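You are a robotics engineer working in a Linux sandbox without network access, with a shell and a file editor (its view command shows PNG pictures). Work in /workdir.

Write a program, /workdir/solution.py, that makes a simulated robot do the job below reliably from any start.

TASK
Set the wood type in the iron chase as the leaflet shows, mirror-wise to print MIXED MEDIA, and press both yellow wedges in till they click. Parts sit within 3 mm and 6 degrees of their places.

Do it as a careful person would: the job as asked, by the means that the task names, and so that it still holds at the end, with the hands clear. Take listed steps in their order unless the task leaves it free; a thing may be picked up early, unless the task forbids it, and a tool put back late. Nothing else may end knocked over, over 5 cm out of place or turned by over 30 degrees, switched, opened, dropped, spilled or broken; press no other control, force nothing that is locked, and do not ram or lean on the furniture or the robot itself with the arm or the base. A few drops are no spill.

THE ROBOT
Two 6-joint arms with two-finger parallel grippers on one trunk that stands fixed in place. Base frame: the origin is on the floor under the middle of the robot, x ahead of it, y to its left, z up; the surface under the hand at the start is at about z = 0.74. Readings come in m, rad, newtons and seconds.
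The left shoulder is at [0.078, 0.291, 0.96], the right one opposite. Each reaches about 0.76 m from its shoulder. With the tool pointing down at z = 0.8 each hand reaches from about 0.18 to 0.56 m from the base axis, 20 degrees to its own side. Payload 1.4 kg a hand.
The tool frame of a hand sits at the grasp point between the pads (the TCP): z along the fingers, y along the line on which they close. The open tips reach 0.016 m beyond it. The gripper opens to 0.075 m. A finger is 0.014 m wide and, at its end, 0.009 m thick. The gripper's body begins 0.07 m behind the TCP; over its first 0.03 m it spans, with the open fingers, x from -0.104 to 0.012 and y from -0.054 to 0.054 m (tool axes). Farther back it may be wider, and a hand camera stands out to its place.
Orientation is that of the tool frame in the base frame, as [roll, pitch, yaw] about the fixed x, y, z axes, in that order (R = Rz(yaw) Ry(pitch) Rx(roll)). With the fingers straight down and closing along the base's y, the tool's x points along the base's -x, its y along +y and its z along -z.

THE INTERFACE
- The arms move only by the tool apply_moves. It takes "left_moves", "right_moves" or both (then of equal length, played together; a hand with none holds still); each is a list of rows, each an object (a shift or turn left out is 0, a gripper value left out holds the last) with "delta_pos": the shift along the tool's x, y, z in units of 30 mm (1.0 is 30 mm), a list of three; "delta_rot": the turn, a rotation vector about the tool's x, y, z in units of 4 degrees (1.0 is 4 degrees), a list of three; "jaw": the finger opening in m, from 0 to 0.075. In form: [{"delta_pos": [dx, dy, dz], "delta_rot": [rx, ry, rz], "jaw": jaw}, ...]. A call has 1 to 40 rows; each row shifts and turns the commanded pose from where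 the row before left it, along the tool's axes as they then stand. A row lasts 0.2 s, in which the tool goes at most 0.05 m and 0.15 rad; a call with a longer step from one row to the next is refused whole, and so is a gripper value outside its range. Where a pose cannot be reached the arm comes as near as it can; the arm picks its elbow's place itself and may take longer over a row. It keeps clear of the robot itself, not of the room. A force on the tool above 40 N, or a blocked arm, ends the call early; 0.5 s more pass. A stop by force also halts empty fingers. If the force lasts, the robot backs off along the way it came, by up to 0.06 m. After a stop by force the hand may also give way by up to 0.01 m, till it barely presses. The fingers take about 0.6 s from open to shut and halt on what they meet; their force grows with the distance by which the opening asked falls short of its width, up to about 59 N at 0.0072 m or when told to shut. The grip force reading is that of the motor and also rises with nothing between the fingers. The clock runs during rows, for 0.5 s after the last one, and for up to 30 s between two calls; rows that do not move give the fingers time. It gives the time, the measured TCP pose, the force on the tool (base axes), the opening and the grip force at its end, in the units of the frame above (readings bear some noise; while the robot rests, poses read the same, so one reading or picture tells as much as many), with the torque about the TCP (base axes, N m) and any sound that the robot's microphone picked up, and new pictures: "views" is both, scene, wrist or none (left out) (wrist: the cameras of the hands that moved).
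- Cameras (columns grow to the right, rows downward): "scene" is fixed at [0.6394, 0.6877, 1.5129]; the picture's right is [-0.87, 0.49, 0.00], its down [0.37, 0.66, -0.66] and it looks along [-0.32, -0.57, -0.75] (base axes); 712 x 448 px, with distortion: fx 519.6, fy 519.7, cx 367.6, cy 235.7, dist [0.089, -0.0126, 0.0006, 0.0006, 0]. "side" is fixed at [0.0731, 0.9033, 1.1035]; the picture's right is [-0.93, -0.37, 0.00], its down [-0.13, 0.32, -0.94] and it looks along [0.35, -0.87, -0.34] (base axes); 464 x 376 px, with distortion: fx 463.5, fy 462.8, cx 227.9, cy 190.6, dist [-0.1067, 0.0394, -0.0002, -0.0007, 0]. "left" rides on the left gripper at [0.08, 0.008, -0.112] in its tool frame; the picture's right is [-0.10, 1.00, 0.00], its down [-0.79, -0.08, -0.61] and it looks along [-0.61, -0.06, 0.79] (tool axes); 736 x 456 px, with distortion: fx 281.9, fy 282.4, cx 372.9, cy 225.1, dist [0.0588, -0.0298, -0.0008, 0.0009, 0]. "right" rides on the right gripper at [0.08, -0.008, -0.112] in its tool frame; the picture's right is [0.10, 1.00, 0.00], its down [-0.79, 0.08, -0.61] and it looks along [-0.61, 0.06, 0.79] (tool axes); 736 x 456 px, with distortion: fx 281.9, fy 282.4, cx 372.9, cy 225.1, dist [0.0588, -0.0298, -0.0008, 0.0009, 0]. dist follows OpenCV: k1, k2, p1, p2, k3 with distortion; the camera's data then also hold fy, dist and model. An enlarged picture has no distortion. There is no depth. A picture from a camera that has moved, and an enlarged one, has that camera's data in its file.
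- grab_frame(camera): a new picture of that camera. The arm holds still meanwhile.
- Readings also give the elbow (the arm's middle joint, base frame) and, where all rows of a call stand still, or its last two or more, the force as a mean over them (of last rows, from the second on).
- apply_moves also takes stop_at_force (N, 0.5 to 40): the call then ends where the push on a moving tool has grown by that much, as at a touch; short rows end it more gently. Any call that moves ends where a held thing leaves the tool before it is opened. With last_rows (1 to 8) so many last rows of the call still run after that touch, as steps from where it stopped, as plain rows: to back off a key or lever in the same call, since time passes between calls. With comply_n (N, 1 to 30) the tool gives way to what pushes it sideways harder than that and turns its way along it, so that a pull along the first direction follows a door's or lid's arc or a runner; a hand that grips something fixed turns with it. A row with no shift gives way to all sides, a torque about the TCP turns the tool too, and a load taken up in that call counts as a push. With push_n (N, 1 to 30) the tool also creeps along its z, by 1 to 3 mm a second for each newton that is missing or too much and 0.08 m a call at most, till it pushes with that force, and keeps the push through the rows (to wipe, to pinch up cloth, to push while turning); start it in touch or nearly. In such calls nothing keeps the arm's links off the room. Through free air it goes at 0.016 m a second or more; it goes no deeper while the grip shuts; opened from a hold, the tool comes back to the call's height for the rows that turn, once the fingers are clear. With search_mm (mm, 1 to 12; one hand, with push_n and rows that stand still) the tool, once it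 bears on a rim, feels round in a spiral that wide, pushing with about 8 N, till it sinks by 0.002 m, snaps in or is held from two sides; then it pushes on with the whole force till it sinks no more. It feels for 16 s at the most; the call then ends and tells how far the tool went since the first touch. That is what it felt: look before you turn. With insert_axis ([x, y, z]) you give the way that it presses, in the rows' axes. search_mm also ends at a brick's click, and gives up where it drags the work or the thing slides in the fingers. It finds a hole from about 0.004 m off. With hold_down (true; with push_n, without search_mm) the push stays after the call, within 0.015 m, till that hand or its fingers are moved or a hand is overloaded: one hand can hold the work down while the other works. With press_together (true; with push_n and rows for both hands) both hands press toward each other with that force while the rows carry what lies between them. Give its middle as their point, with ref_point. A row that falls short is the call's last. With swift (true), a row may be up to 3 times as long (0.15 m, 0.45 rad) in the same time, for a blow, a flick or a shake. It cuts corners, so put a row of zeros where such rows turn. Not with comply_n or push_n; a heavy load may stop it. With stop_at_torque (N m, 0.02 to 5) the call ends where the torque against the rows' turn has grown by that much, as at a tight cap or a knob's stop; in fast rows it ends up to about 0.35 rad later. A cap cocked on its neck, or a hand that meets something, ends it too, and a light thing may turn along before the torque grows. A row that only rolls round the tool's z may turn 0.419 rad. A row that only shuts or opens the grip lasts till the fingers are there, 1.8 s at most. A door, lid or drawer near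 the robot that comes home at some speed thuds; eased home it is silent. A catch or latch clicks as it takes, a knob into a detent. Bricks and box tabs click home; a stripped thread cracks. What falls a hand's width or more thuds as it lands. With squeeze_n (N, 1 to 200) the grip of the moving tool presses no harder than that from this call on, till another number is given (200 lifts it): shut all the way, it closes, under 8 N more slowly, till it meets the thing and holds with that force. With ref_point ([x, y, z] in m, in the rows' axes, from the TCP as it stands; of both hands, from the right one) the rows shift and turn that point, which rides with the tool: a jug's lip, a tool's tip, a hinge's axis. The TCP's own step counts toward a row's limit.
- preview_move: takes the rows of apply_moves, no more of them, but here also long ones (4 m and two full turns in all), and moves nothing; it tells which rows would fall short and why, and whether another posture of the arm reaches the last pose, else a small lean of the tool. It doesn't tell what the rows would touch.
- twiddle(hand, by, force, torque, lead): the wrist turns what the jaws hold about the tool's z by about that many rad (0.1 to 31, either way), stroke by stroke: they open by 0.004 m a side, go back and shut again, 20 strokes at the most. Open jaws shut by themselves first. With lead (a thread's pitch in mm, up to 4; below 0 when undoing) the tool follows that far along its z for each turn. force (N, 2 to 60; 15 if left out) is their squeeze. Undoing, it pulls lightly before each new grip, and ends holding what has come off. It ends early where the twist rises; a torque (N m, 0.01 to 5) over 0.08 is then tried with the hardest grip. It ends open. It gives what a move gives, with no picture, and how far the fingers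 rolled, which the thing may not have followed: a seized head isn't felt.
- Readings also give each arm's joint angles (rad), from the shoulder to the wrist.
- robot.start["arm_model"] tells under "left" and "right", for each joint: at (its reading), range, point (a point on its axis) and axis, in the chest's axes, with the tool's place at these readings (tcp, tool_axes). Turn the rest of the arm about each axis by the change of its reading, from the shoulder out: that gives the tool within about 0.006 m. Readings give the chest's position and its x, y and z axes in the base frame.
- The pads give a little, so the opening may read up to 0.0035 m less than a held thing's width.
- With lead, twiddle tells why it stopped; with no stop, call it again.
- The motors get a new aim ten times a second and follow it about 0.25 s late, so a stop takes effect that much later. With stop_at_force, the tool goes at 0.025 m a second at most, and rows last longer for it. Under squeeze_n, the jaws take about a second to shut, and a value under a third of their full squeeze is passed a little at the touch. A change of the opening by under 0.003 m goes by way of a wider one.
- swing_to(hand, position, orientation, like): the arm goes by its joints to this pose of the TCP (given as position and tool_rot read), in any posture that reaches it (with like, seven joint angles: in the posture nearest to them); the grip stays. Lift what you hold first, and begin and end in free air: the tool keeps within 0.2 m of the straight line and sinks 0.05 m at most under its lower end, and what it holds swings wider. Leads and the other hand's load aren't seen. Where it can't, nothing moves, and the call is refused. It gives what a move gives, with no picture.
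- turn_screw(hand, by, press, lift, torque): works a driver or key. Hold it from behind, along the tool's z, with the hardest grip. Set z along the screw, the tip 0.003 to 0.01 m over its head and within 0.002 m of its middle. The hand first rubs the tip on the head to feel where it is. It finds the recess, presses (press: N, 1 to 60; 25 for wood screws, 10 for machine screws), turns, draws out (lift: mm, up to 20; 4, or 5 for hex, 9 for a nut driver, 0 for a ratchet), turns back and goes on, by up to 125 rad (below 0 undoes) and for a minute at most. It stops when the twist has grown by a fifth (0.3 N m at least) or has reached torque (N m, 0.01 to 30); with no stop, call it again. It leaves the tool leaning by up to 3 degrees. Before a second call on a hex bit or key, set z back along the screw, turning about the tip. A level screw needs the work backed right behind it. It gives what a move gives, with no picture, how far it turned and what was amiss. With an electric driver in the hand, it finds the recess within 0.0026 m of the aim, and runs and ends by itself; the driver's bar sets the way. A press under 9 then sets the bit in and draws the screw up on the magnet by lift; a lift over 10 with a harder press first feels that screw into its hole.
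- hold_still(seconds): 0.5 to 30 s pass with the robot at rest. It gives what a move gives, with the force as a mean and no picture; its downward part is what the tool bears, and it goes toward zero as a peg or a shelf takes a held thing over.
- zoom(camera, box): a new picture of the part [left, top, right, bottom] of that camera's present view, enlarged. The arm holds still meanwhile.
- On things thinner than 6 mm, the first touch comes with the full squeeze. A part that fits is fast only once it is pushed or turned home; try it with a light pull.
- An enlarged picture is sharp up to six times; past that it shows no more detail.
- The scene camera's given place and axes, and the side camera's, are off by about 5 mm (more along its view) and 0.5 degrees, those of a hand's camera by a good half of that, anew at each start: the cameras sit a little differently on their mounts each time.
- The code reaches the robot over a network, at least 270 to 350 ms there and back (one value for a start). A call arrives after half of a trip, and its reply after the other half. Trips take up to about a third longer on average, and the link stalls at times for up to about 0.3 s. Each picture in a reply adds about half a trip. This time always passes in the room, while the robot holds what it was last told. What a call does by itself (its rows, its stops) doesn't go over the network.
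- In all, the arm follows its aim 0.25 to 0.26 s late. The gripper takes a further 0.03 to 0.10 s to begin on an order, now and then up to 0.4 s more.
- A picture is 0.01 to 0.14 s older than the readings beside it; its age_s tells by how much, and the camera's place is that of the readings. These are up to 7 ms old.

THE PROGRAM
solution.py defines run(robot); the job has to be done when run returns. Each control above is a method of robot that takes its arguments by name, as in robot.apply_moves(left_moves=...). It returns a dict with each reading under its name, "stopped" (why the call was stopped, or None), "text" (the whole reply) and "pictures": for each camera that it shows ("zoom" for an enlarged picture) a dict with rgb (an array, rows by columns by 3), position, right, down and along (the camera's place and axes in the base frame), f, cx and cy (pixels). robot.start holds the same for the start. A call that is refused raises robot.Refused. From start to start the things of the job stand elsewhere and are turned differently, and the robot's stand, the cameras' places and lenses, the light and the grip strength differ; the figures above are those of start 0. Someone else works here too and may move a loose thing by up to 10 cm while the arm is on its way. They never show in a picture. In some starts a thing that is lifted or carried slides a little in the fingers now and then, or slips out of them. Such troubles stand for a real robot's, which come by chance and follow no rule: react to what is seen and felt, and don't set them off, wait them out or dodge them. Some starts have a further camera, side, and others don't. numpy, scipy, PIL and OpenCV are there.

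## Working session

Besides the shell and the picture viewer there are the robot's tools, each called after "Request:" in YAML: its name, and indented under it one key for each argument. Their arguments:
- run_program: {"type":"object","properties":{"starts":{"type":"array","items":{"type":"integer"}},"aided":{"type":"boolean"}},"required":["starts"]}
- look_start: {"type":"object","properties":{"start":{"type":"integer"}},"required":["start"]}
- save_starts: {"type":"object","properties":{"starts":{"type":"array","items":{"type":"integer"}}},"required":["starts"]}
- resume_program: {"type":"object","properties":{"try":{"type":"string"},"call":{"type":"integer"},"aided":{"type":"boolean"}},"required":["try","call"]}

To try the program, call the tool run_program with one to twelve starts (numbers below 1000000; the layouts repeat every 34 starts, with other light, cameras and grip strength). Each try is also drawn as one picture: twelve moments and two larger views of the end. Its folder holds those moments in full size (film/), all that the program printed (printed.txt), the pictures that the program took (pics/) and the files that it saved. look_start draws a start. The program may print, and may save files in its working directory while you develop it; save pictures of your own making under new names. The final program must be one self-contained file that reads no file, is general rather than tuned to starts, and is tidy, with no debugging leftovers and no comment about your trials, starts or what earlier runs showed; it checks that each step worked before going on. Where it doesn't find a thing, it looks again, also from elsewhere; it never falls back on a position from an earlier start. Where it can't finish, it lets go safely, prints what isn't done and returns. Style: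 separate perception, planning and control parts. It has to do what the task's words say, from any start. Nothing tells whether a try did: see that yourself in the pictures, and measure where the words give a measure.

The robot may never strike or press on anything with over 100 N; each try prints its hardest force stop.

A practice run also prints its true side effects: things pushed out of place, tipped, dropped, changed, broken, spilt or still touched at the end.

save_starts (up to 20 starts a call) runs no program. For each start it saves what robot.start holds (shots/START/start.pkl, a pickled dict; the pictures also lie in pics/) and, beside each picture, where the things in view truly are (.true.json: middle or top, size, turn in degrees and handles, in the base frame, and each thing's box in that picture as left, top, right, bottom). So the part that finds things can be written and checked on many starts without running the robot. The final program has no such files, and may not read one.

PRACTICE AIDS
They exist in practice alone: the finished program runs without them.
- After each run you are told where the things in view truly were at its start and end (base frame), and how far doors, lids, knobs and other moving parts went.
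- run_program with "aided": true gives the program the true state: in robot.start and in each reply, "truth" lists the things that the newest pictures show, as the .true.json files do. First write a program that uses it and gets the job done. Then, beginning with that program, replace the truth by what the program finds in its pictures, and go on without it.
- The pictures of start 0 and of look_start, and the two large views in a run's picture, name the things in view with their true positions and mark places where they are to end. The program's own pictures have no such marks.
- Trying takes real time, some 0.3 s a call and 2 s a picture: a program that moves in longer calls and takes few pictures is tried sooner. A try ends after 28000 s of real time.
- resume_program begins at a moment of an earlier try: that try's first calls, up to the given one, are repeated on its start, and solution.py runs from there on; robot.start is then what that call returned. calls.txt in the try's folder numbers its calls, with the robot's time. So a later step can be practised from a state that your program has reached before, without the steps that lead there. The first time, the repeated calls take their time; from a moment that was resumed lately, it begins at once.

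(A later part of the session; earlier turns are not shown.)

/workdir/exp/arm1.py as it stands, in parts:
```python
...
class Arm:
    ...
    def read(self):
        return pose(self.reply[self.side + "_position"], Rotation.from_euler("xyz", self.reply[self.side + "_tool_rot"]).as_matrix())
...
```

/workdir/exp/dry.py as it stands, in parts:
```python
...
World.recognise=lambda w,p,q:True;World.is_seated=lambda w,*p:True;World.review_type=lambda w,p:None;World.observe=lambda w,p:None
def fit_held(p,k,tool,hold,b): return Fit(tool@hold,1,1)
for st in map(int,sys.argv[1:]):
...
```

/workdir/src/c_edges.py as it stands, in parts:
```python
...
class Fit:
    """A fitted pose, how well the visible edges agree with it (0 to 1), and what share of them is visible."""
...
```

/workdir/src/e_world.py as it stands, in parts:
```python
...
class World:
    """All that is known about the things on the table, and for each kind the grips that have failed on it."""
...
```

```bash
cd /workdir; cat src/i_job.py
```

```text
# ======================================================================================
# Control: the job
# ======================================================================================

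SURVEY = ((0.27, 0.40, 0.99, 5), (0.30, 0.10, 0.98, -10), (0.36, 0.22, 0.95, -25), (0.30, 0.0, 0.95, -30))
TILES, WIDE_VIEW = ([20, 0, 400, 236], [336, 0, 716, 236]), [70, 0, 666, 369]
SQUEEZE, LET_GO = 9 * MM, 14 * MM
PATIENCE = 30


class Setback(Exception):
    """A step has gone wrong in a way that a new look and a new plan may mend; blame is the grip's share in it."""
    blame = 1.0


class Surprise(Setback):
    """A part is not where or what it was thought to be, which says little against the grip."""
    blame = 0.3


class Stuck(Exception):
    """The job cannot be carried on."""


def survey_pose(side, number):
    x, y, z, yaw = SURVEY[number]
    return upright(x, SIDES[side] * y, z, SIDES[side] * yaw * DEG)


def view_for(kind):
    return WIDE_VIEW if kind is BAR else CLOSE_UP


@dataclass
class Load:
    """A part in a hand: the width that the fingers hold, its pose in the tool's frame, and the tool's pose at taking."""
    arm: Arm
    part: Part
    width: float
    hold: np.ndarray
    origin: np.ndarray

    def tool_for(self, frame):
        return frame @ inverse(self.hold)

    def grip(self):
        return Grip(inverse(self.hold), self.width, self.width + LET_GO)

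    def lift(self):
        """How much higher a deeply gripped part must go in for the fingertips to pass over the rim and the bar."""
        depth = self.part.kind.size[2] - apply(inverse(self.hold), hand_points(0)[:-FAR_POINTS])[:, 2].min()
        return np.clip(depth - 9.5 * MM, 0, 3 * MM) * (self.part.kind is not BAR)

    def points(self):
        """Points of the part in the tool's frame, lowered by as much as it may droop."""
        points = apply(self.hold, self.part.kind.points())
        return points + 0.2 * np.abs(points[:, :1]) * Z


class Typesetter:
    def __init__(self, robot):
        self.arms = [Arm(robot, side) for side in SIDES]
        self.world, self.load, self.clicked = None, None, set()
        self.last_seen, self.sought_in_vain = np.array([0.4, 0.0]), Counter()

    # ---- getting about ----

    def make_way_for(self, arm):
        for other in self.arms:
            if other is not arm:
                self.park(other)

    def park(self, arm):
        if arm.miss(survey_pose(arm.side, 0)) > 0.04:
            self.travel(arm, survey_pose(arm.side, 0))

    def travel(self, arm, tool, jaw=None):
        points, load = hand_points(max(arm.gap, jaw or 0)), self.load
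        if load:
            points = np.vstack([points, load.points()])
        for _ in range(3):
            arm.follow(route(arm, arm.tool(), tool, points, self.world, self.world.obstacles(load and load.part)), jaw=jaw)
            self.feel_load()
            if arm.miss(tool) < 15 * MM:
                return
            self.rise(arm, 20 * MM)
        raise Setback("the arm does not get where it should")

    def rise(self, arm, height=HOVER):
        arm.follow([raised(arm.tool(), height)], 3 * GENTLE, touching=True)

    # ---- looking ----

    def survey(self):
        """Calibrates both arms on the chase, from afar and then from close by, and takes stock of the table."""
        shots, sightings = [], []
        for arm in self.arms:
            arm.follow([survey_pose(arm.side, 0)])
        for arm in self.arms:
            for number in range(len(SURVEY)):
                if number < 2 or not any(seen.side == arm.side for seen in sightings):
                    arm.follow([survey_pose(arm.side, number)])
                    pictures = [arm.look(box) for box in (None, *TILES)]
                    shots.append((arm, arm.read_joints(), pictures))
                    sightings += arm.sighting(find_chase(pictures[0], EVERYWHERE))
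            arm.follow([survey_pose(arm.side, 0)])
        if not sightings:
            raise Stuck("the chase is nowhere to be seen")
        self.adjust(shots, sightings)
        for arm in self.arms:
            found = plan_poke(self.world, [arm], [25 * MM * Z], [], (0, 180))
            if found:
                self.make_way_for(arm)
                self.travel(arm, self.world.chase @ shift(z=50 * MM) @ found[1])
                sightings += 3 * arm.sighting(self.world.fit_chase(arm.look(WIDE_VIEW), radius=20 * MM))
        self.adjust(shots, sightings)
        for _, _, (_, *tiles) in shots:
            for picture in tiles:
                self.world.scan(picture)

    def adjust(self, shots, sightings):
        """Sets the arms' offsets by the sightings, and builds the world anew from the (arm, joints, pictures) shots."""
        offsets, frame = calibrate(sightings)
        for arm, joints, pictures in shots:
            arm.offsets = offsets[arm.side]
            for picture in pictures:
                picture.camera = forward(arm.side, joints + arm.offsets) @ arm.mount
        self.world = World(Table([pictures[0] for _, _, pictures in shots]), frame)

    def look_at(self, point, yaw=0.0, box=CLOSE_UP):
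        """A picture of the table around the point, or None if no arm can take one."""
        found = viewpoint(self.world, self.arms, point, yaw)
        if not found:
            return None
        arm, tool = found
        self.make_way_for(arm)
        self.travel(arm, tool, WIDEST)
        return arm.look(box)

    def examine(self, point):
        picture = self.look_at(point[:2])
        if picture:
            self.world.observe(picture)

    def search(self, needed):
        """Looks over the table for the missing parts, and from other sides too while the needed kind is not found."""
        world = self.world
        for yaw in (0, 60 * DEG, -60 * DEG):
            for point in lookouts(world.table, self.last_seen):
                picture = world.missing() and self.look_at(point, yaw)
                if picture:
                    world.observe(picture)
                    world.scan_fallen(picture)
            if needed not in world.missing() or any(part.kind is needed for part in world.loose()):
                self.sought_in_vain = world.missing()
                return
        raise Stuck(f"no {needed.name} is to be seen")

    def find_chase_again(self, arm, picture):
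        """Tracks the chase in the picture, or else from higher up."""
        held = self.load and self.load.part
        if not self.world.track_chase(picture, held):
            self.rise(arm, 0.06)
            if not any(self.world.track_chase(arm.look(box), held) for box in (WIDE_VIEW, None)):
                raise Setback("the chase is not where it was")

    def confirm(self, arm, part, afresh=False):
        """Measures a part from close by, if it is in view; afresh, also its neighbours and its kind."""
        world, picture = self.world, arm.look(view_for(part.kind))
        self.last_seen, part.quality = part.middle()[:2], 0.0
        if world.beside_chase(part.middle()) < 0.04:
            world.track_chase(picture)
        if afresh:
            world.review_around(picture, part)
            if not world.recognise(picture, part):
                raise Surprise(f"what seemed a {part.kind.name} is something else")
        if world.share_in_view(picture, part) > IN_VIEW and not world.review(picture, [part]):
            world.forget(part)
            world.scan(picture)
            raise Surprise(f"the {part.kind.name} is not where it was")

    def proofread(self):
        """Looks over both halves of the chase, and once more at each part that is then in doubt."""
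        for x in (0.045, -0.045):
            self.examine(apply(self.world.chase, (x, 0, 0)))
        for part in self.world.inside():
            if not part.quality:
                self.examine(part.middle())

    # ---- holding ----

    def feel_load(self):
        """Notices by the fingers' opening when the part in the hand has been lost."""
        load = self.load
        if load and load.arm.gap < load.width - 5.5 * MM:
            self.last_seen, self.load = load.arm.tool()[:2, 3], None
            self.world.forget(load.part)
            self.rise(load.arm, 25 * MM)
            raise Surprise(f"the {load.part.kind.name} has slipped from the fingers")

    def see_load(self):
        """Measures how the part sits in the fingers, and gives the picture."""
        load = self.load
        picture = load.arm.look(view_for(load.part.kind))
        fit = fit_held(picture, load.part.kind, load.arm.tool(), load.hold, self.world.blockers(load.part))
        if fit.score > 0.55:
            load.hold = inverse(load.arm.tool()) @ fit.frame
        load.part.frame = load.arm.tool() @ load.hold
        return picture

    def take(self, plan):
        arm, part, grip, expected = plan.arm, plan.part, plan.grip, plan.part.frame
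        self.make_way_for(arm)
        self.travel(arm, raised(part.frame @ grip.tool, HOVER), grip.opening)
        self.confirm(arm, part, afresh=True)
        moved = part.kind.apart(part.frame, expected)
        if moved > 18 * MM or np.isinf(taking_costs(arm, part, [grip], self.world, 1.3)[0]):
            raise Surprise(f"the {part.kind.name} lies otherwise than thought")
        try:
            self.close_on(arm, part, grip)
        except Setback:
            arm.set_jaw(grip.opening)
            self.rise(arm)
            part.quality = 0.0
            self.examine(part.middle())
            raise
        hold = squared_up(inverse(arm.tool()) @ part.frame, part.kind)
        self.load, part.place = Load(arm, part, grip.width, hold, arm.tool()), None
        self.rise(arm, CARRY)
        self.feel_load()
        self.see_load()

    def close_on(self, arm, part, grip):
        """Brings the fingers around a part and shuts them; with a slant, the lower one may rest on the mat."""
        arm.settle(raised(part.frame @ grip.tool, 16 * MM + grip.dip), 4 * MM)
        fit = self.world.measure(arm.look(view_for(part.kind)), part)
        expected, part.frame = part.frame, fit.frame if fit.is_fair() else part.frame
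        if part.kind.apart(part.frame, expected) > 10 * MM or (fit.score < 0.4 and fit.share > 0.6):
            raise Surprise(f"the {part.kind.name} lies otherwise than thought")
        tool = part.frame @ grip.tool
        arm.settle(raised(tool, 1.5 * grip.dip), 2 * MM, GENTLE)
        if grip.dip:
            arm.follow([raised(tool, -2 * MM)], GENTLE, touching=True)
        height = arm.tool()[2, 3] - tool[2, 3]
        if arm.miss(raised(tool, height)) > 5 * MM or not -5 * MM < height < 4 * MM + grip.dip:
            raise Setback(f"the fingers do not get around the {part.kind.name}")
        if abs(arm.set_jaw(grip.width - SQUEEZE, pressing=grip.dip > 0) - grip.width + 1.5 * MM) > 3 * MM:
            raise Setback(f"the fingers have missed the {part.kind.name}")

    def let_go(self):
        load = self.load
        load.part.frame, load.part.quality, self.load = load.arm.tool() @ load.hold, 0.0, None
        self.last_seen = load.part.middle()[:2]
        load.arm.set_jaw(load.width + LET_GO)
        self.rise(load.arm)

    def put_down(self, spot):
        load, part = self.load, self.load.part
        self.travel(load.arm, raised(load.tool_for(spot), CARRY))
        self.see_load()
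        load.arm.follow([raised(load.tool_for(spot), 12 * MM)], 2 * GENTLE)
        load.arm.follow([raised(load.tool_for(spot), -5 * MM)], GENTLE, touching=True)
        self.feel_load()
        self.let_go()
        stance = part.frame @ part.stance()[0]
        part.frame = raised(levelled(stance), MAT_TOP - stance[2, 3]) @ inverse(part.stance()[0])
        self.confirm(load.arm, part)

    def unload(self):
        """Puts the part in the hand down on a free spot nearby, or else where it came from."""
        load = self.load
        load.part.frame = load.arm.tool() @ load.hold
        spot = nearest_spot(self.world, load.arm, load.part, load.grip())
        self.put_down(load.origin @ load.hold if spot is None else spot)

    def line_up(self, place, flip, planned):
        """Brings the part in the hand over its place, by sight."""
        load, world = self.load, self.world
        for _ in range(4):
            self.find_chase_again(load.arm, self.see_load())
            if mismatch(load.grip().tool, planned.tool) > 5 * MM and np.isinf(
                    setting_costs(load.arm, place, flip, [load.grip()], world, load.part, 1.3)[0]):
                raise Surprise(f"the {load.part.kind.name} has shifted in the fingers")
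            tool = load.tool_for(world.chase @ way_in(world, place, load.lift())[0] @ flip)
            seen_from = load.arm.miss(tool)
            if seen_from > 30 * MM:
                self.travel(load.arm, raised(tool, 12 * MM))
            elif seen_from > 2 * MM:
                load.arm.settle(tool, 2 * MM)
            self.feel_load()
            if seen_from < 20 * MM and load.arm.miss(tool) < 3.5 * MM:
                return
        raise Setback(f"the {load.part.kind.name} cannot be lined up with its place")

    def set_in(self, place, flip, planned):
        """Sets the part in the hand in its place; if it rides up on what it should bear on, once more and lower."""
        load, world, clicks, dive = self.load, self.world, self.load.arm.clicks, 0.0

        def tools():
            return [load.tool_for(world.chase @ frame @ flip) for frame in way_in(world, place, load.lift() - dive)]

        self.travel(load.arm, raised(tools()[0], 12 * MM))
        for _ in range(2):
            self.line_up(place, flip, planned)
            load.arm.follow(tools()[1:], GENTLE, touching=True)
            self.feel_load()
            world.track_chase(self.see_load(), load.part)
            if place.kind is WEDGE and load.arm.clicks > clicks:
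                self.clicked.add(place)
            if place in self.clicked or world.is_seated(load.part, place, 8.5 * MM):
                break
            load.arm.follow([raised(load.arm.tool(), 15 * MM), tools()[0]], 2 * GENTLE, touching=True)
            dive = 3 * MM * (world.offset(load.part, place)[:2, 3].max() > 2 * MM)
        else:
            raise Setback(f"the {load.part.kind.name} does not go in")
        self.let_go()
        load.part.place = place
        self.inspect(load.arm, load.part)

    def inspect(self, arm, part):
        """Checks that a part which has just been handled sits in its place, and the type around it too."""
        place, picture = part.place, arm.look(view_for(part.kind))
        self.find_chase_again(arm, picture)
        part.quality = 0.0
        self.world.review_type(picture)
        if not self.world.holder(place):
            raise Setback(f"the {part.kind.name} does not sit right")

    # ---- pushing ----

    def poise(self, points, boxes):
        """Brings shut fingertips over the first of some points of the chase; gives the arm and a tool pose for each."""
        found = plan_poke(self.world, self.arms, points, boxes)
        if not found:
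            raise Stuck("no hand reaches into the chase")
        arm, way = found
        over = shift(*points[0][:2], 42 * MM) @ way
        self.make_way_for(arm)
        self.travel(arm, raised(self.world.chase @ over, 20 * MM), 0.0)
        if arm.gap > 3 * MM and arm.set_jaw(0.0) > 3 * MM:
            raise Stuck("the fingers do not shut")
        for _ in range(2):
            self.find_chase_again(arm, arm.look(WIDE_VIEW))
            arm.settle(self.world.chase @ over, 2 * MM)
        return arm, [self.world.chase @ pose(point) @ way for point in points]

    def push_bar(self, bar):
        """Pushes the bar up against the far row."""
        lying = inverse(self.world.chase) @ bar.frame
        start = (lying[1, 3] - BAR.size[1] / 2 - BED_HALF[1]) / 2
        points = [np.array([0, y, BED_FLOOR + 5 * MM]) for y in (start, bar.place.frame[1, 3] - 17 * MM)]
        arm, (down, near) = self.poise(points, self.world.obstacles(bar))
        arm.follow([down, pose(self.world.chase[:3, 1] * 14 * MM) @ near], GENTLE, touching=True)
        arm.follow([down, raised(down, 0.055)], 2 * GENTLE, touching=True)
        arm.set_jaw(WIDEST)
        bar.frame = self.world.chase @ bar.place.frame
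        self.inspect(arm, bar)

    def press(self, wedge):
        """Presses a wedge down, harder and harder, until it clicks."""
        top = apply(inverse(self.world.chase) @ wedge.frame, WEDGE.size * Z) - 1.5 * MM * X
        arm, (touch,) = self.poise([top], chase_boxes(self.world.chase))
        clicks = arm.clicks
        for depth in (12, 22, 35, 50):
            if arm.clicks == clicks:
                arm.follow([raised(touch, -depth * MM)], GENTLE, touching=True)
        arm.follow([raised(touch, HOVER)], 3 * GENTLE, touching=True)
        if arm.clicks > clicks:
            self.clicked.add(wedge.place)
        arm.set_jaw(WIDEST)
        self.inspect(arm, wedge)

    # ---- the whole job ----

    def is_done(self, place):
        part = self.world and self.world.holder(place)
        if part and place.kind is BAR:
            beside = sum(other.row == "near" and bool(self.world.holder(other)) for other in PLACES)
            return beside > 2 or self.world.bar_gap(part) < (4 if beside else 2) * MM
        return bool(part) and (place.kind is not WEDGE or place in self.clicked)

    def due(self, places):
        """Those of the places that are not done, but for any in a row that is already locked."""
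        locked = [place.row for place in self.clicked]
        return [place for place in places if not self.is_done(place) and place.row not in locked]

    def advance(self, place):
        """One step toward getting a place done."""
        world, part = self.world, self.world.holder(place)
        if part:
            return self.push_bar(part) if place.kind is BAR else self.press(part)
        if world.missing() - self.sought_in_vain or not any(other.kind is place.kind for other in world.loose()):
            return self.search(place.kind)
        plan = plan_move(world, self.arms, place)
        if plan is None:
            for part in [part for part in world.loose() if part.kind is place.kind]:
                part.quality = 0.0
                self.examine(part.middle())
            raise Setback(f"no grip is found for the {place.kind.name}")
        try:
            self.take(plan)
            if plan.spot is not None:
                return self.put_down(plan.spot)
            self.set_in(place, plan.flip, plan.grip)
        except Setback as setback:
            world.failed_grips[plan.part.kind].append((plan.grip.tool, setback.blame))
            raise
        world.failed_grips[place.kind].clear()

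    def complete(self, places):
        """Works at the places, in their order, until a last look finds them all done."""
        most, patience = 0, PATIENCE
        while patience:
            due = self.due(places)
            try:
                if self.load:
                    self.unload()
                elif due:
                    self.advance(due[0])
                else:
                    self.proofread()
                    if not self.due(places):
                        return
            except Setback as setback:
                print(f"Setback: {setback}.")
            done = sum(map(self.is_done, places))
            most, patience = (done, PATIENCE) if done > most else (most, patience - 1)
        raise Stuck("the work makes no headway")

    def withdraw(self):
        """Empties the hands and takes them away from the work."""
        for _ in range(3):
            with suppress(Setback):
                if self.load:
                    self.unload()
        for arm in self.arms if self.world else []:
            with suppress(Setback):
                self.park(arm)

    def work(self):
        try:
            self.survey()
            self.complete([place for place in PLACES if place.kind is not WEDGE])
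            self.complete(PLACES)
        except (Setback, Stuck) as reason:
            print(f"Stopped, since {reason}.")
        self.withdraw()
        undone = [f"{place.kind.name} ({place.row} row)" for place in PLACES if not self.is_done(place)]
        print(f"Not done: {', '.join(undone)}." if undone else "The type is set and both wedges have clicked.")


def run(robot):
    Typesetter(robot).work()
```

```bash
cd /workdir; cat src/e_world.py; cat exp/dev.py; cat build.py
```

```text
# ======================================================================================
# Perception: the table and what lies on it
# ======================================================================================

EVERYWHERE = np.ones(MAP_SHAPE, bool)
LEAFLET_SLOPE, SURE, IN_VIEW = 58 * DEG, 0.72, 0.35


def share_of_views(views, test):
    """For each cell of the map, the share of the views showing it in which its colour passes the test."""
    passed = sum((test(*np.moveaxis(colours, -1, 0)) & seen).astype(float) for colours, seen in views)
    return passed / np.maximum(sum(seen.astype(float) for _, seen in views), 1)


class Table:
    """The mat, with its x axis toward the leaflet, and the leaflet's leaning stand as a box."""

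    def __init__(self, pictures):
        views = [overhead(picture, MAT_TOP) for picture in pictures]
        self.green = share_of_views(views, is_green)
        mask = cv2.morphologyEx((self.green > 0.4).astype(np.uint8), cv2.MORPH_OPEN, np.ones((5, 5)))
        _, labels, stats, _ = cv2.connectedComponentsWithStats(cv2.dilate(mask, np.ones((15, 15))))
        cells = MAP_POINTS[(labels == 1 + stats[1:, cv2.CC_STAT_AREA].argmax()) & (mask > 0)]
        middle, size, angle = cv2.minAreaRect(cells.astype(np.float32))
        self.mat = shift(*middle, MAT_TOP) @ turn(Z, wrap(angle * DEG, np.pi / 2))
        self.half = np.sort(size) / 2
        ahead, aside = np.moveaxis((MAP_POINTS - middle) @ self.mat[:2, :2], -1, 0)
        white = share_of_views(views, lambda r, g, b: (b > 0.76 * r) & (r > 130) & (g < 1.1 * r)) > 0.4
        white = cv2.morphologyEx(white.astype(np.uint8), cv2.MORPH_OPEN, np.ones((5, 5))) > 0
        white &= (np.abs(ahead - self.half[0] - 0.04) < 0.06) & (np.abs(aside) < self.half[1])
        foot, left, right = self.half[0], self.half[1], -self.half[1]
        if white.sum() > 200:
            foot = np.percentile(ahead[white], 2)
            right, left = np.percentile(aside[white & (ahead < foot + 0.03)], (0.5, 99.5)) + (-0.02, 0.02)
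        self.stand = (self.mat @ shift(foot) @ turn(Y, -LEAFLET_SLOPE),
                      np.array([-0.02, right, -0.3]), np.array([0.34, left, 0]))
        behind = (ahead > foot + 5 * MM) & (aside > right - 0.06) & (aside < left + 0.06)
        self.region = (np.abs(ahead) < self.half[0] + 0.11) & (np.abs(aside) < self.half[1] + 0.11) & ~behind

    def inset(self, points):
        """How far points lie inside the mat's edge."""
        return (self.half - np.abs(apply(inverse(self.mat), points)[..., :2])).min(-1)


@dataclass(eq=False)
class Part:
    """A part, where it was last seen and how well, and the place that it has taken."""
    kind: Kind
    frame: np.ndarray
    quality: float = 0.0
    place: Place = None

    def middle(self):
        return apply(self.frame, self.kind.size * (0, 0, 0.5))

    def box(self, margin=0.0):
        return self.kind.box(self.frame, margin)

    def stance(self):
        """The frame under the part that is turned as the part is, but for quarter turns that bring z up."""
        up = np.abs(self.frame[2, :3]).argmax()
        z_axis = np.eye(3)[up] * np.sign(self.frame[2, up])
        y_axis = X if up == 1 else Y
        way = pose(matrix=np.c_[np.cross(y_axis, z_axis), y_axis, z_axis])
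        size = np.abs(way[:3, :3]).T @ self.kind.size
        return shift(z=self.kind.size[2] / 2) @ way @ shift(z=-size[2] / 2), size

    def has_fallen(self):
        return self.stance()[0][2, 2] < 0.5


def view_quality(picture, point):
    """Pixels to a millimetre on a level face at the point, in the direction where they are fewest."""
    return picture.detail(point) * max(unit(picture.camera[:3, 3] - point)[2], 0)


class World:
    """All that is known about the things on the table, and for each kind the grips that have failed on it."""

    def __init__(self, table, chase):
        self.table, self.chase, self.parts, self.failed_grips = table, chase, [], defaultdict(list)

    # ---- what is where ----

    def missing(self):
        return NEEDED - Counter(part.kind for part in self.parts)

    def holder(self, place):
        return next((part for part in self.parts if part.place is place), None)

    def loose(self):
        return [part for part in self.parts if part.place is None]

    def forget(self, part):
        self.parts = [other for other in self.parts if other is not part]

    def beside_chase(self, point):
        """How far a point is from the chase, seen from above; negative over it."""
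        return (np.abs(apply(inverse(self.chase), point)[:2]) - CHASE.size[:2] / 2).max()

    def inside(self):
        return [part for part in self.parts if self.beside_chase(part.middle()) < 0]

    def floors(self, point):
        """The heights at which a part near the point may rest."""
        if self.beside_chase(point) > 10 * MM:
            return [MAT_TOP - MM]
        return self.chase[2, 3] + np.array([BED_FLOOR, CHASE.size[2], 28 * MM])

    def offset(self, part, place):
        return inverse(self.chase @ place.frame) @ part.frame

    def is_seated(self, part, place, highest=6 * MM):
        """Whether a part is down in the chase, so near the place that its neighbours will push it home."""
        off = self.offset(part, place)
        underside = apply(off, np.c_[rectangle(*part.kind.size[:2]), np.zeros(4)])
        return (part.kind is place.kind and underside[:, 2].max() < highest + (part.kind is WEDGE) * 2 * MM
                and -9 * MM < off[0, 3] < 5 * MM and abs(off[1, 3]) < (30 if part.kind is BAR else 6) * MM
                and off[2, 2] > 0.9 and abs(wrap(heading(off), part.kind.period)) < 9 * DEG)

    def row_part(self, place, way):
        """The parts that are set before (-1) or after (1) a place in its row, the nearest first."""
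        others = PLACES[PLACES.index(place)::way][1:]
        return [self.holder(other) for other in others if other.row == place.row and self.holder(other)]

    def lag(self, place):
        """By how much the row before a place falls short of being closed up."""
        return max([0.0] + [-self.offset(part, part.place)[0, 3] for part in self.row_part(place, -1)[:1]])

    def bar_gap(self, bar):
        """The widest gap between the bar and where it lies when it bears on a closed-up far row."""
        return -apply(self.offset(bar, bar.place), [(-0.09, 0, 0), (0.09, 0, 0)])[:, 1].min()

    def blockers(self, but=None):
        """Boxes that may hide a part's edges from a camera; those of the bar are lost where type touches it."""
        walls = [(frame, low + 0.7 * MM, high - 0.7 * MM) for frame, low, high in chase_boxes(self.chase)[1:]]
        margin = 1.5 * MM if but and but.kind is BAR else -0.7 * MM
        return walls + [part.box(margin) for part in self.parts if part is not but]

    def obstacles(self, but=None):
        """Boxes that the hand has to keep clear of; set type counts as deeper, so that no finger rubs along it."""
        return chase_boxes(self.chase) + [
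            part.box(np.array([0, 3 * MM, 0]) if part.place and part.kind is not BAR else 0.0)
            for part in self.parts if part is not but]

    # ---- learning from pictures ----

    def fit_chase(self, picture, held=None, radius=12 * MM):
        into, inside = inverse(self.chase), [part for part in self.inside() if part is not held]
        outline = CHASE.outline.carrying([part.kind.box(into @ part.frame, 0.5 * MM) for part in inside])
        blockers = [part.box(0.5 * MM) for part in self.parts if part not in inside]
        fit = refit_long(picture, outline, self.chase, radius, stiffness(5, 1.2), blockers)
        if fit.score < SURE:
            guess = find_chase(picture, self.table.region).frame
            fit = max(fit, refit_long(picture, outline, guess, radius, stiffness(5, 1.2), blockers),
                      key=lambda fit: fit.score)
        return fit

    def track_chase(self, picture, held=None):
        """Corrects the chase's pose, and with it that of the parts inside; False if it is not seen."""
        fit = self.fit_chase(picture, held)
        change = to_twist(inverse(self.chase) @ fit.frame)
        near = np.linalg.norm(change[:3]) < 10 * MM and np.linalg.norm(change[3:]) < 3 * DEG
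        if fit.score < (0.6 if near else SURE) or fit.share < (0.1 if near else 0.3):
            return False
        for part in self.inside():
            if part is not held:
                part.frame = fit.frame @ inverse(self.chase) @ part.frame
        self.chase = fit.frame
        return True

    def measure(self, picture, part):
        """Fits a part afresh near its known pose; a set part is taken to have moved only on good evidence."""
        blockers, unmoved = self.blockers(part), Fit(part.frame)
        if part.kind is BAR:
            belief = stiffness((6, 4, 2), (0.7, 1.5, 3)) if part.place else stiffness((12, 6, 4), (2, 2, 4))
            start = levelled(part.frame) if lean(part.frame) < 6 * DEG else part.frame
            return refit_long(picture, BAR.outline, start, (5 if part.place else 14) * MM, belief, blockers)
        if part.place:
            unmoved = refit(picture, part.kind, part.frame, 6 * MM, stiffness(3, 3), blockers)
            if unmoved.score > SURE:
                return unmoved
        fit = refit(picture, part.kind, part.frame, 16 * MM, stiffness(6, 4), blockers, swing=6 * DEG)
        if 0.4 < fit.score < 0.8:
            fit = try_leaning(picture, part.kind, fit, blockers)
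        return fit if fit.score > unmoved.score + 0.08 else unmoved

    def share_in_view(self, picture, part):
        return visible_edges(picture, part.kind.outline, part.frame, self.blockers(part)).share

    def review(self, picture, parts):
        """Measures those of the parts that are in view and lists the ones seen.

        A loose part that is missed is forgotten at once.  A set one that is missed, or seems out of
        its place, is at first only doubted, by a quality of nil.
        """
        seen = []
        for part in list(parts):
            quality, share = view_quality(picture, part.middle()), self.share_in_view(picture, part)
            if quality < min(0.8 * part.quality, 0.9) or share < IN_VIEW:
                continue
            fit, trusted = self.measure(picture, part), part.place and part.quality
            strayed = trusted and not self.is_seated(Part(part.kind, fit.frame), part.place)
            if fit.is_fair() and not strayed:
                if quality > 0.7 * part.quality or distance(fit.frame, part.frame) > 8 * MM:
                    part.frame, part.quality = fit.frame, quality
                seen.append(part)
            elif quality > 0.7 and share > 0.6:
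                if not trusted:
                    self.forget(part)
                part.quality = 0.0
        return seen

    def review_around(self, picture, part):
        """Measures a part's loose neighbours even if they were once seen better, so that their distances are right."""
        neighbours = [other for other in self.loose() if other is not part and distance(other.frame, part.frame) < 0.12]
        for other in neighbours:
            other.quality = min(other.quality, 0.7)
        self.review(picture, neighbours)

    def review_type(self, picture):
        """Settles, by a picture in which the chase has been tracked, which parts are in their places."""
        for part in self.review(picture, self.inside()[::-1]):
            part.place = next((place for place in PLACES
                               if self.is_seated(part, place) and self.holder(place) in (None, part)), None)
        for place in PLACES:
            if place.kind in self.missing() and not self.holder(place):
                part = Part(place.kind, self.chase @ place.frame, place=place)
                fit = self.measure(picture, part)
                if self.is_seated(Part(place.kind, fit.frame), place) and self.admit(picture, place.kind, fit, IN_VIEW):
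                    self.parts[-1].place = place

    def observe(self, picture):
        """Takes in all that a picture from close by shows."""
        if visible_edges(picture, CHASE.outline, self.chase).share > 0.2 and self.track_chase(picture):
            self.review_type(picture)
        inside = self.inside()
        self.review(picture, [part for part in self.parts if part not in inside])
        self.scan(picture)

    def recognise(self, picture, part):
        """Tries all kinds and turns on a loose part; False if it has turned out to be of another kind."""
        if part.kind is BAR or part.place:
            return True
        known, blockers, point = self.measure(picture, part), self.blockers(part), part.middle() + 10 * MM * Z
        options = [identify(picture, point, SMALL_KINDS, self.floors(point), blockers)]
        if part.has_fallen() and part.kind is not WEDGE:
            options.append((part.kind, identify_fallen(picture, point, part.kind, self.floors(point), blockers)))
        kind, fit = max(options, key=lambda option: evidence(picture, *option))
        gain = evidence(picture, kind, fit) - evidence(picture, part.kind, known)
        if gain > (0.02 if shows_figure(picture, kind, fit.frame) else 0.15) and fit.score > SURE and fit.share > 0.5:
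            if kind is not part.kind:
                self.forget(part)
                self.admit(picture, kind, fit)
                return False
            part.frame = nearest_alike(kind, fit.frame, part.frame)
        return True

    def novelties(self, picture, least_quality):
        """Points at which the picture shows something unknown, as long as small parts are missing."""
        tried, known = [], None
        while known != len(self.parts):
            known = len(self.parts)
            for point in lumps(picture, self.table.region, [part.box(3 * MM) for part in self.loose()]):
                if (set(self.missing()) - {BAR} and view_quality(picture, point) > least_quality
                        and all(box_distance(part.box(), point - 10 * MM * Z) > 4 * MM for part in self.loose())
                        and all(np.linalg.norm(point - other) > 8 * MM for other in tried)):
                    tried.append(point)
                    yield point

    def scan(self, picture):
        """Looks for the missing parts wherever the picture shows something that is not yet known."""
        if BAR in self.missing():
            self.admit(picture, BAR, find_bar(picture, self.table.region, self.blockers()))
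        for point in self.novelties(picture, 0.45):
            wanted = [kind for kind in self.missing() if kind is not BAR]
            self.admit(picture, *identify(picture, point, wanted, self.floors(point), self.blockers()))

    def scan_fallen(self, picture):
        """Looks likewise for missing blocks that have fallen over."""
        for point in self.novelties(picture, 1.0):
            fits = [(kind, identify_fallen(picture, point, kind, self.floors(point), self.blockers()))
                    for kind in self.missing() if kind not in (BAR, WEDGE)]
            if fits:
                self.admit(picture, *max(fits, key=lambda entry: entry[1].score))

    def admit(self, picture, kind, fit, least_share=0.55):
        """Adds a well-fitted part if there is room for it, and says whether it did.

        A leaning I must fit better than others, since any dark stripe may pass for one.
        """
        if fit.score < SURE + 0.08 * (kind is LETTER_I and 12 < lean(fit.frame) / DEG < 60) or fit.share < least_share:
            return False
        part = Part(kind, fit.frame, view_quality(picture, fit.frame[:3, 3]))
        free = all(box_distance(other.box(), part.middle()) > 0 for other in self.parts)
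        if free:
            self.parts.append(part)
        return free
# ---- development logging (not part of the final program) ----
import pickle, time, traceback, functools
np.set_printoptions(precision=1, suppress=True, linewidth=200)
_U = np.r_[[1e3] * 3, [1 / DEG] * 3]
_S = dict(t=0, call=0, truth=[], depth=0, ts=None, shots=[])
_F = open('log.txt', 'w')
def log(*a):
    print('#%d' % _S['call'], ' '.join(' '.join(map(str, a)).split()).replace('[ ', '[') if 'Traceback' not in str(a[0]) else a[0], file=_F, flush=True)
def _fmt(f): 
    return '(%.1f %.1f %.1f | %.1f %.1f y%.1f)' % (*f[:3, 3] * 1e3, np.arcsin(f[2, 1]) / DEG, -np.arcsin(f[2, 0]) / DEG, heading(f) / DEG)
def _true_in_chase(kind, est):
    T = _S['truth']; C = [t for t in T if t['name'] == 'iron chase'] or _S.get('lastC')
    if not C: return ''
    _S['lastC'] = C
    Cf = shift(*C[0]['centre']) @ turn(Z, C[0]['yaw'] * DEG) @ shift(z=-.008); best = None
    for t in T:
        if kind.name.lower() in t['name']:
            h = kind.size[2] + (.002 if 'block' in t['name'] else 0)
            f = inverse(Cf) @ shift(*t['centre']) @ turn(Z, t['yaw'] * DEG) @ shift(z=-h / 2)
            d = np.linalg.norm(f[:3, 3] - est[:3, 3])
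            if best is None or d < best[0]: best = (d, f, t)
    return '' if best is None else 'TRUE(%.1f %.1f %.1f | tilt %d y%.0f)' % (*best[1][:3, 3] * 1e3, best[2]['tilt'], heading(best[1]) / DEG)
def _part(part):
    w = _S['ts'].world; e = inverse(w.chase) @ part.frame
    return part.kind.name + ' inchase' + _fmt(e) + ' ' + _true_in_chase(part.kind, e)
class _Robot:
    def __init__(s, r): s.r = r; s.start = r.start; s.Refused = r.Refused; _S['truth'] = r.start.get('truth', [])
    def __getattr__(s, n):
        def f(**k):
            r = getattr(s.r, n)(**k); _S['call'] += 1; _S['t'] = r.get('time_s', _S['t'])
            if r.get('truth') and r.get('pictures'):
                T = r['truth']; _S['truth'] = T['things'] if isinstance(T, dict) else T
            if n == 'apply_moves':
                side = 'left' if 'left_moves' in k else 'right'
                extra = [l for l in r['text'].splitlines() if not l.startswith(('time_s', 'left_', 'right_', 'chest', 'truth')) and 'joints allow' not in l]
                log('. move', side[0], len(k[side + '_moves']), 'gap %.1f' % (r[side + '_finger_gap'] * 1e3), 'F', r[side + '_contact_force'], r['stopped'] or '', ' / '.join(extra)[:260])
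            return r
        return f
def _wrap(cls, name, before=None, after=None):
    orig = getattr(cls, name) if cls else globals()[name]
    @functools.wraps(orig)
    def f(*a, **k):
        if before: log(name, before(*a, **k)); _S['depth'] += 1
        try: r = orig(*a, **k)
        except (Setback, Stuck) as e:
            if not hasattr(e, 'logged'): log('!!', type(e).__name__, e); e.logged = 1
            raise
        finally:
            if before: _S['depth'] -= 1
        if after:
            t = after(r, *a, **k)
            if t: log(name, '->', t)
        return r
    setattr(cls, name, f) if cls else globals().__setitem__(name, f)
def _gd(p):
    if p is None: return 'None'
    g = p.grip; x = g.tool[:3, 0]
    return '%s %s cost %.1f pitch %+d tool(x%s y%s) open %.0f %s %s' % (p.part.kind.name, p.arm.side, p.cost, round(np.degrees(-np.arcsin(x[2]))), g.tool[:3, 0], g.tool[:3, 1], g.opening * 1e3, _fmt(p.part.frame), 'DIRECT' if p.spot is None else 'to ' + _fmt(p.spot))
def _shot(r, arm, *a, **k):
    w = _S['ts'].world
    _S['shots'].append(dict(call=_S['call'], side=arm.side, tool=arm.tool(), camera=r.camera.copy(), gap=arm.gap, truth=_S['truth'], chase=w and w.chase.copy(),
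        parts=w and [(p.kind.name, p.frame.copy(), p.quality, p.place and PLACES.index(p.place)) for p in w.parts]))
    pickle.dump(dict(shots=_S['shots'], table=w and {k: v for k, v in w.table.__dict__.items() if k != 'green'}), open('shots.pkl', 'wb'))
_wrap(None, 'plan_move', after=lambda r, *a: _gd(r))
_wrap(None, 'fit_held', after=lambda r, pic, kind, tool, hold, *a: 'score %.2f share %.2f change %s' % (r.score, r.share, to_twist(inverse(hold) @ inverse(tool) @ r.frame) * _U))
_wrap(None, 'calibrate', after=lambda r, s: '%d sightings %s %s %s' % (len(s), r[0]['left'] / DEG, r[0]['right'] / DEG, _fmt(r[1])))
_wrap(None, 'route', after=lambda r, *a: 'vias %d' % (len(r) - 1) if len(r) > 1 else '')
_wrap(Arm, 'look', after=_shot)
_wrap(Arm, 'settle', after=lambda r, arm, tool, *a, **k: '%s' % (difference(arm.tool(), tool) * _U))
_wrap(World, 'measure', after=lambda r, w, pic, part: '%s%s score %.2f share %.2f change %s' % ('SET ' * bool(part.place), part.kind.name, r.score, r.share, to_twist(inverse(part.frame) @ r.frame) * _U))
_wrap(World, 'fit_chase', after=lambda r, *a, **k: 'score %.2f share %.2f' % (r.score, r.share))
_wrap(None, 'identify', after=lambda r, *a: '%s %.2f %.2f %s' % (r[0] and r[0].name, r[1].score, r[1].share, _fmt(r[1].frame)) if r[1].score > .6 else '')
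_wrap(World, 'admit', after=lambda r, w, pic, kind, fit, *a: '%s score %.2f share %.2f %s %s' % (kind and kind.name, fit.score, fit.share, _fmt(fit.frame), 'ADDED') if w.parts and w.parts[-1].frame is fit.frame else '')
_o_send = Arm.send; _S['sends'] = []
def _send(arm, aims, jaw=None):
    import sys
    rec = dict(call=_S['call'] + 1, side=arm.side, before=arm.read_joints(), aim0=solve(arm.side, arm.aim)[0], aims=solve(arm.side, np.array(aims))[0], state=arm.play.state.copy(),
               touching=sys._getframe(1).f_locals.get('touching'), by=sys._getframe(2).f_code.co_name, loaded=bool(_S['ts'].load))
    r = _o_send(arm, aims, jaw); _S['sends'].append(dict(rec, after=arm.read_joints(), done=r, t=_S['t'])); pickle.dump(_S['sends'], open('sends.pkl', 'wb')); return r
Arm.send = _send
_o_tc = World.track_chase
def _tc(w, pic, held=None):
    c = w.chase; r = _o_tc(w, pic, held); log('track_chase', r, to_twist(inverse(c) @ w.chase) * _U, _part(held) if held else ''); return r
World.track_chase = _tc
for _n in ('survey', 'search', 'push_bar', 'let_go', 'put_down', 'line_up', 'press', 'proofread', 'unload'): _wrap(Typesetter, _n, before=lambda *a, **k: '')
_wrap(Typesetter, 'look_at', before=lambda s, p, *a: p * 1e3)
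_wrap(Typesetter, 'take', before=lambda s, p: p.part.kind.name)
_wrap(Typesetter, 'advance', before=lambda s, p: '==== %d %s cpu %.0f' % (PLACES.index(p), p.kind.name, time.process_time()))
_wrap(Typesetter, 'set_in', before=lambda s, p, *a: _fmt(p.frame))
_wrap(Typesetter, 'inspect', after=lambda r, s, arm, part: '%s place %s' % (_part(part), part.place and part.place.frame[:2, 3] * 1e3))
_wrap(World, 'forget', after=lambda r, w, part: _part(part))
_wrap(None, 'identify_fallen', after=lambda r, pic, pt, kind, *a: '%s %.2f %.2f %s z%s' % (kind.name, r.score, r.share, _fmt(r.frame), r.frame[:3, 2]) if r.score > .55 else '')
_o_rt = World.review_type
def _rt(w, pic):
    before = {p: p.place for p in w.parts}; _o_rt(w, pic)
    for p in w.parts:
        if before.get(p) is not p.place: log('PLACE', p.place and PLACES.index(p.place), _part(p))
World.review_type = _rt
_o_init = Typesetter.__init__
def _init(s, robot): _S['ts'] = s; _o_init(s, robot)
Typesetter.__init__ = _init
_o_run = run
_o_survey = Typesetter.survey
def _survey(s):
    _o_survey(s)
    if _S.get('resumed'): s.proofread()
Typesetter.survey = _survey
def run(robot):
    robot = _Robot(robot)
    if 'left' not in robot.start.get('pictures', {}):
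        _S['resumed'] = True; robot.start = dict(robot.start, pictures={s: robot.grab_frame(camera=s)['pictures'][s] for s in SIDES})
    try: _o_run(robot)
    except Exception:
        log(traceback.format_exc()); print('CRASH', traceback.format_exc()[-300:])
    log('END cpu %.0f' % time.process_time())
import sys,glob
mods=sorted(glob.glob('/workdir/src/*.py'))
text=''.join(open(m).read() for m in mods)
for extra in sys.argv[1:]: text+='\n\n'+open(extra).read()
open('/workdir/solution.py','w').write(text)
compile(text,'solution.py','exec');print(len(text.splitlines()),'lines')
```

```bash
cd /workdir; export OMP_NUM_THREADS=1 OPENBLAS_NUM_THREADS=1
python3 - <<'E'
s=open('exp/dry.py').read()
if 'share_in_view' not in s:
    s=s.replace("def fit_held","World.share_in_view=lambda w,p,q:1;World.measure=lambda w,p,q:Fit(q.frame,1,1);World.review_around=lambda w,p,q:None\ndef fit_held")
open('exp/dry.py','w').write(s)
E
python3 build.py; time python3 exp/dry.py 0 8 17
```

```text
2241 lines
The type is set and both wedges have clicked.
0 rows 2466 calls 261 pics 147 cpu 64
The type is set and both wedges have clicked.
8 rows 2355 calls 255 pics 152 cpu 74
The type is set and both wedges have clicked.
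17 rows 2961 calls 308 pics 172 cpu 84
real	3m43.428s
user	3m33.574s
sys	0m0.317s
```

```bash
cd /workdir; python3 build.py exp/dev.py; cp -r src /tmp/src_v5
```

```text
2358 lines
```

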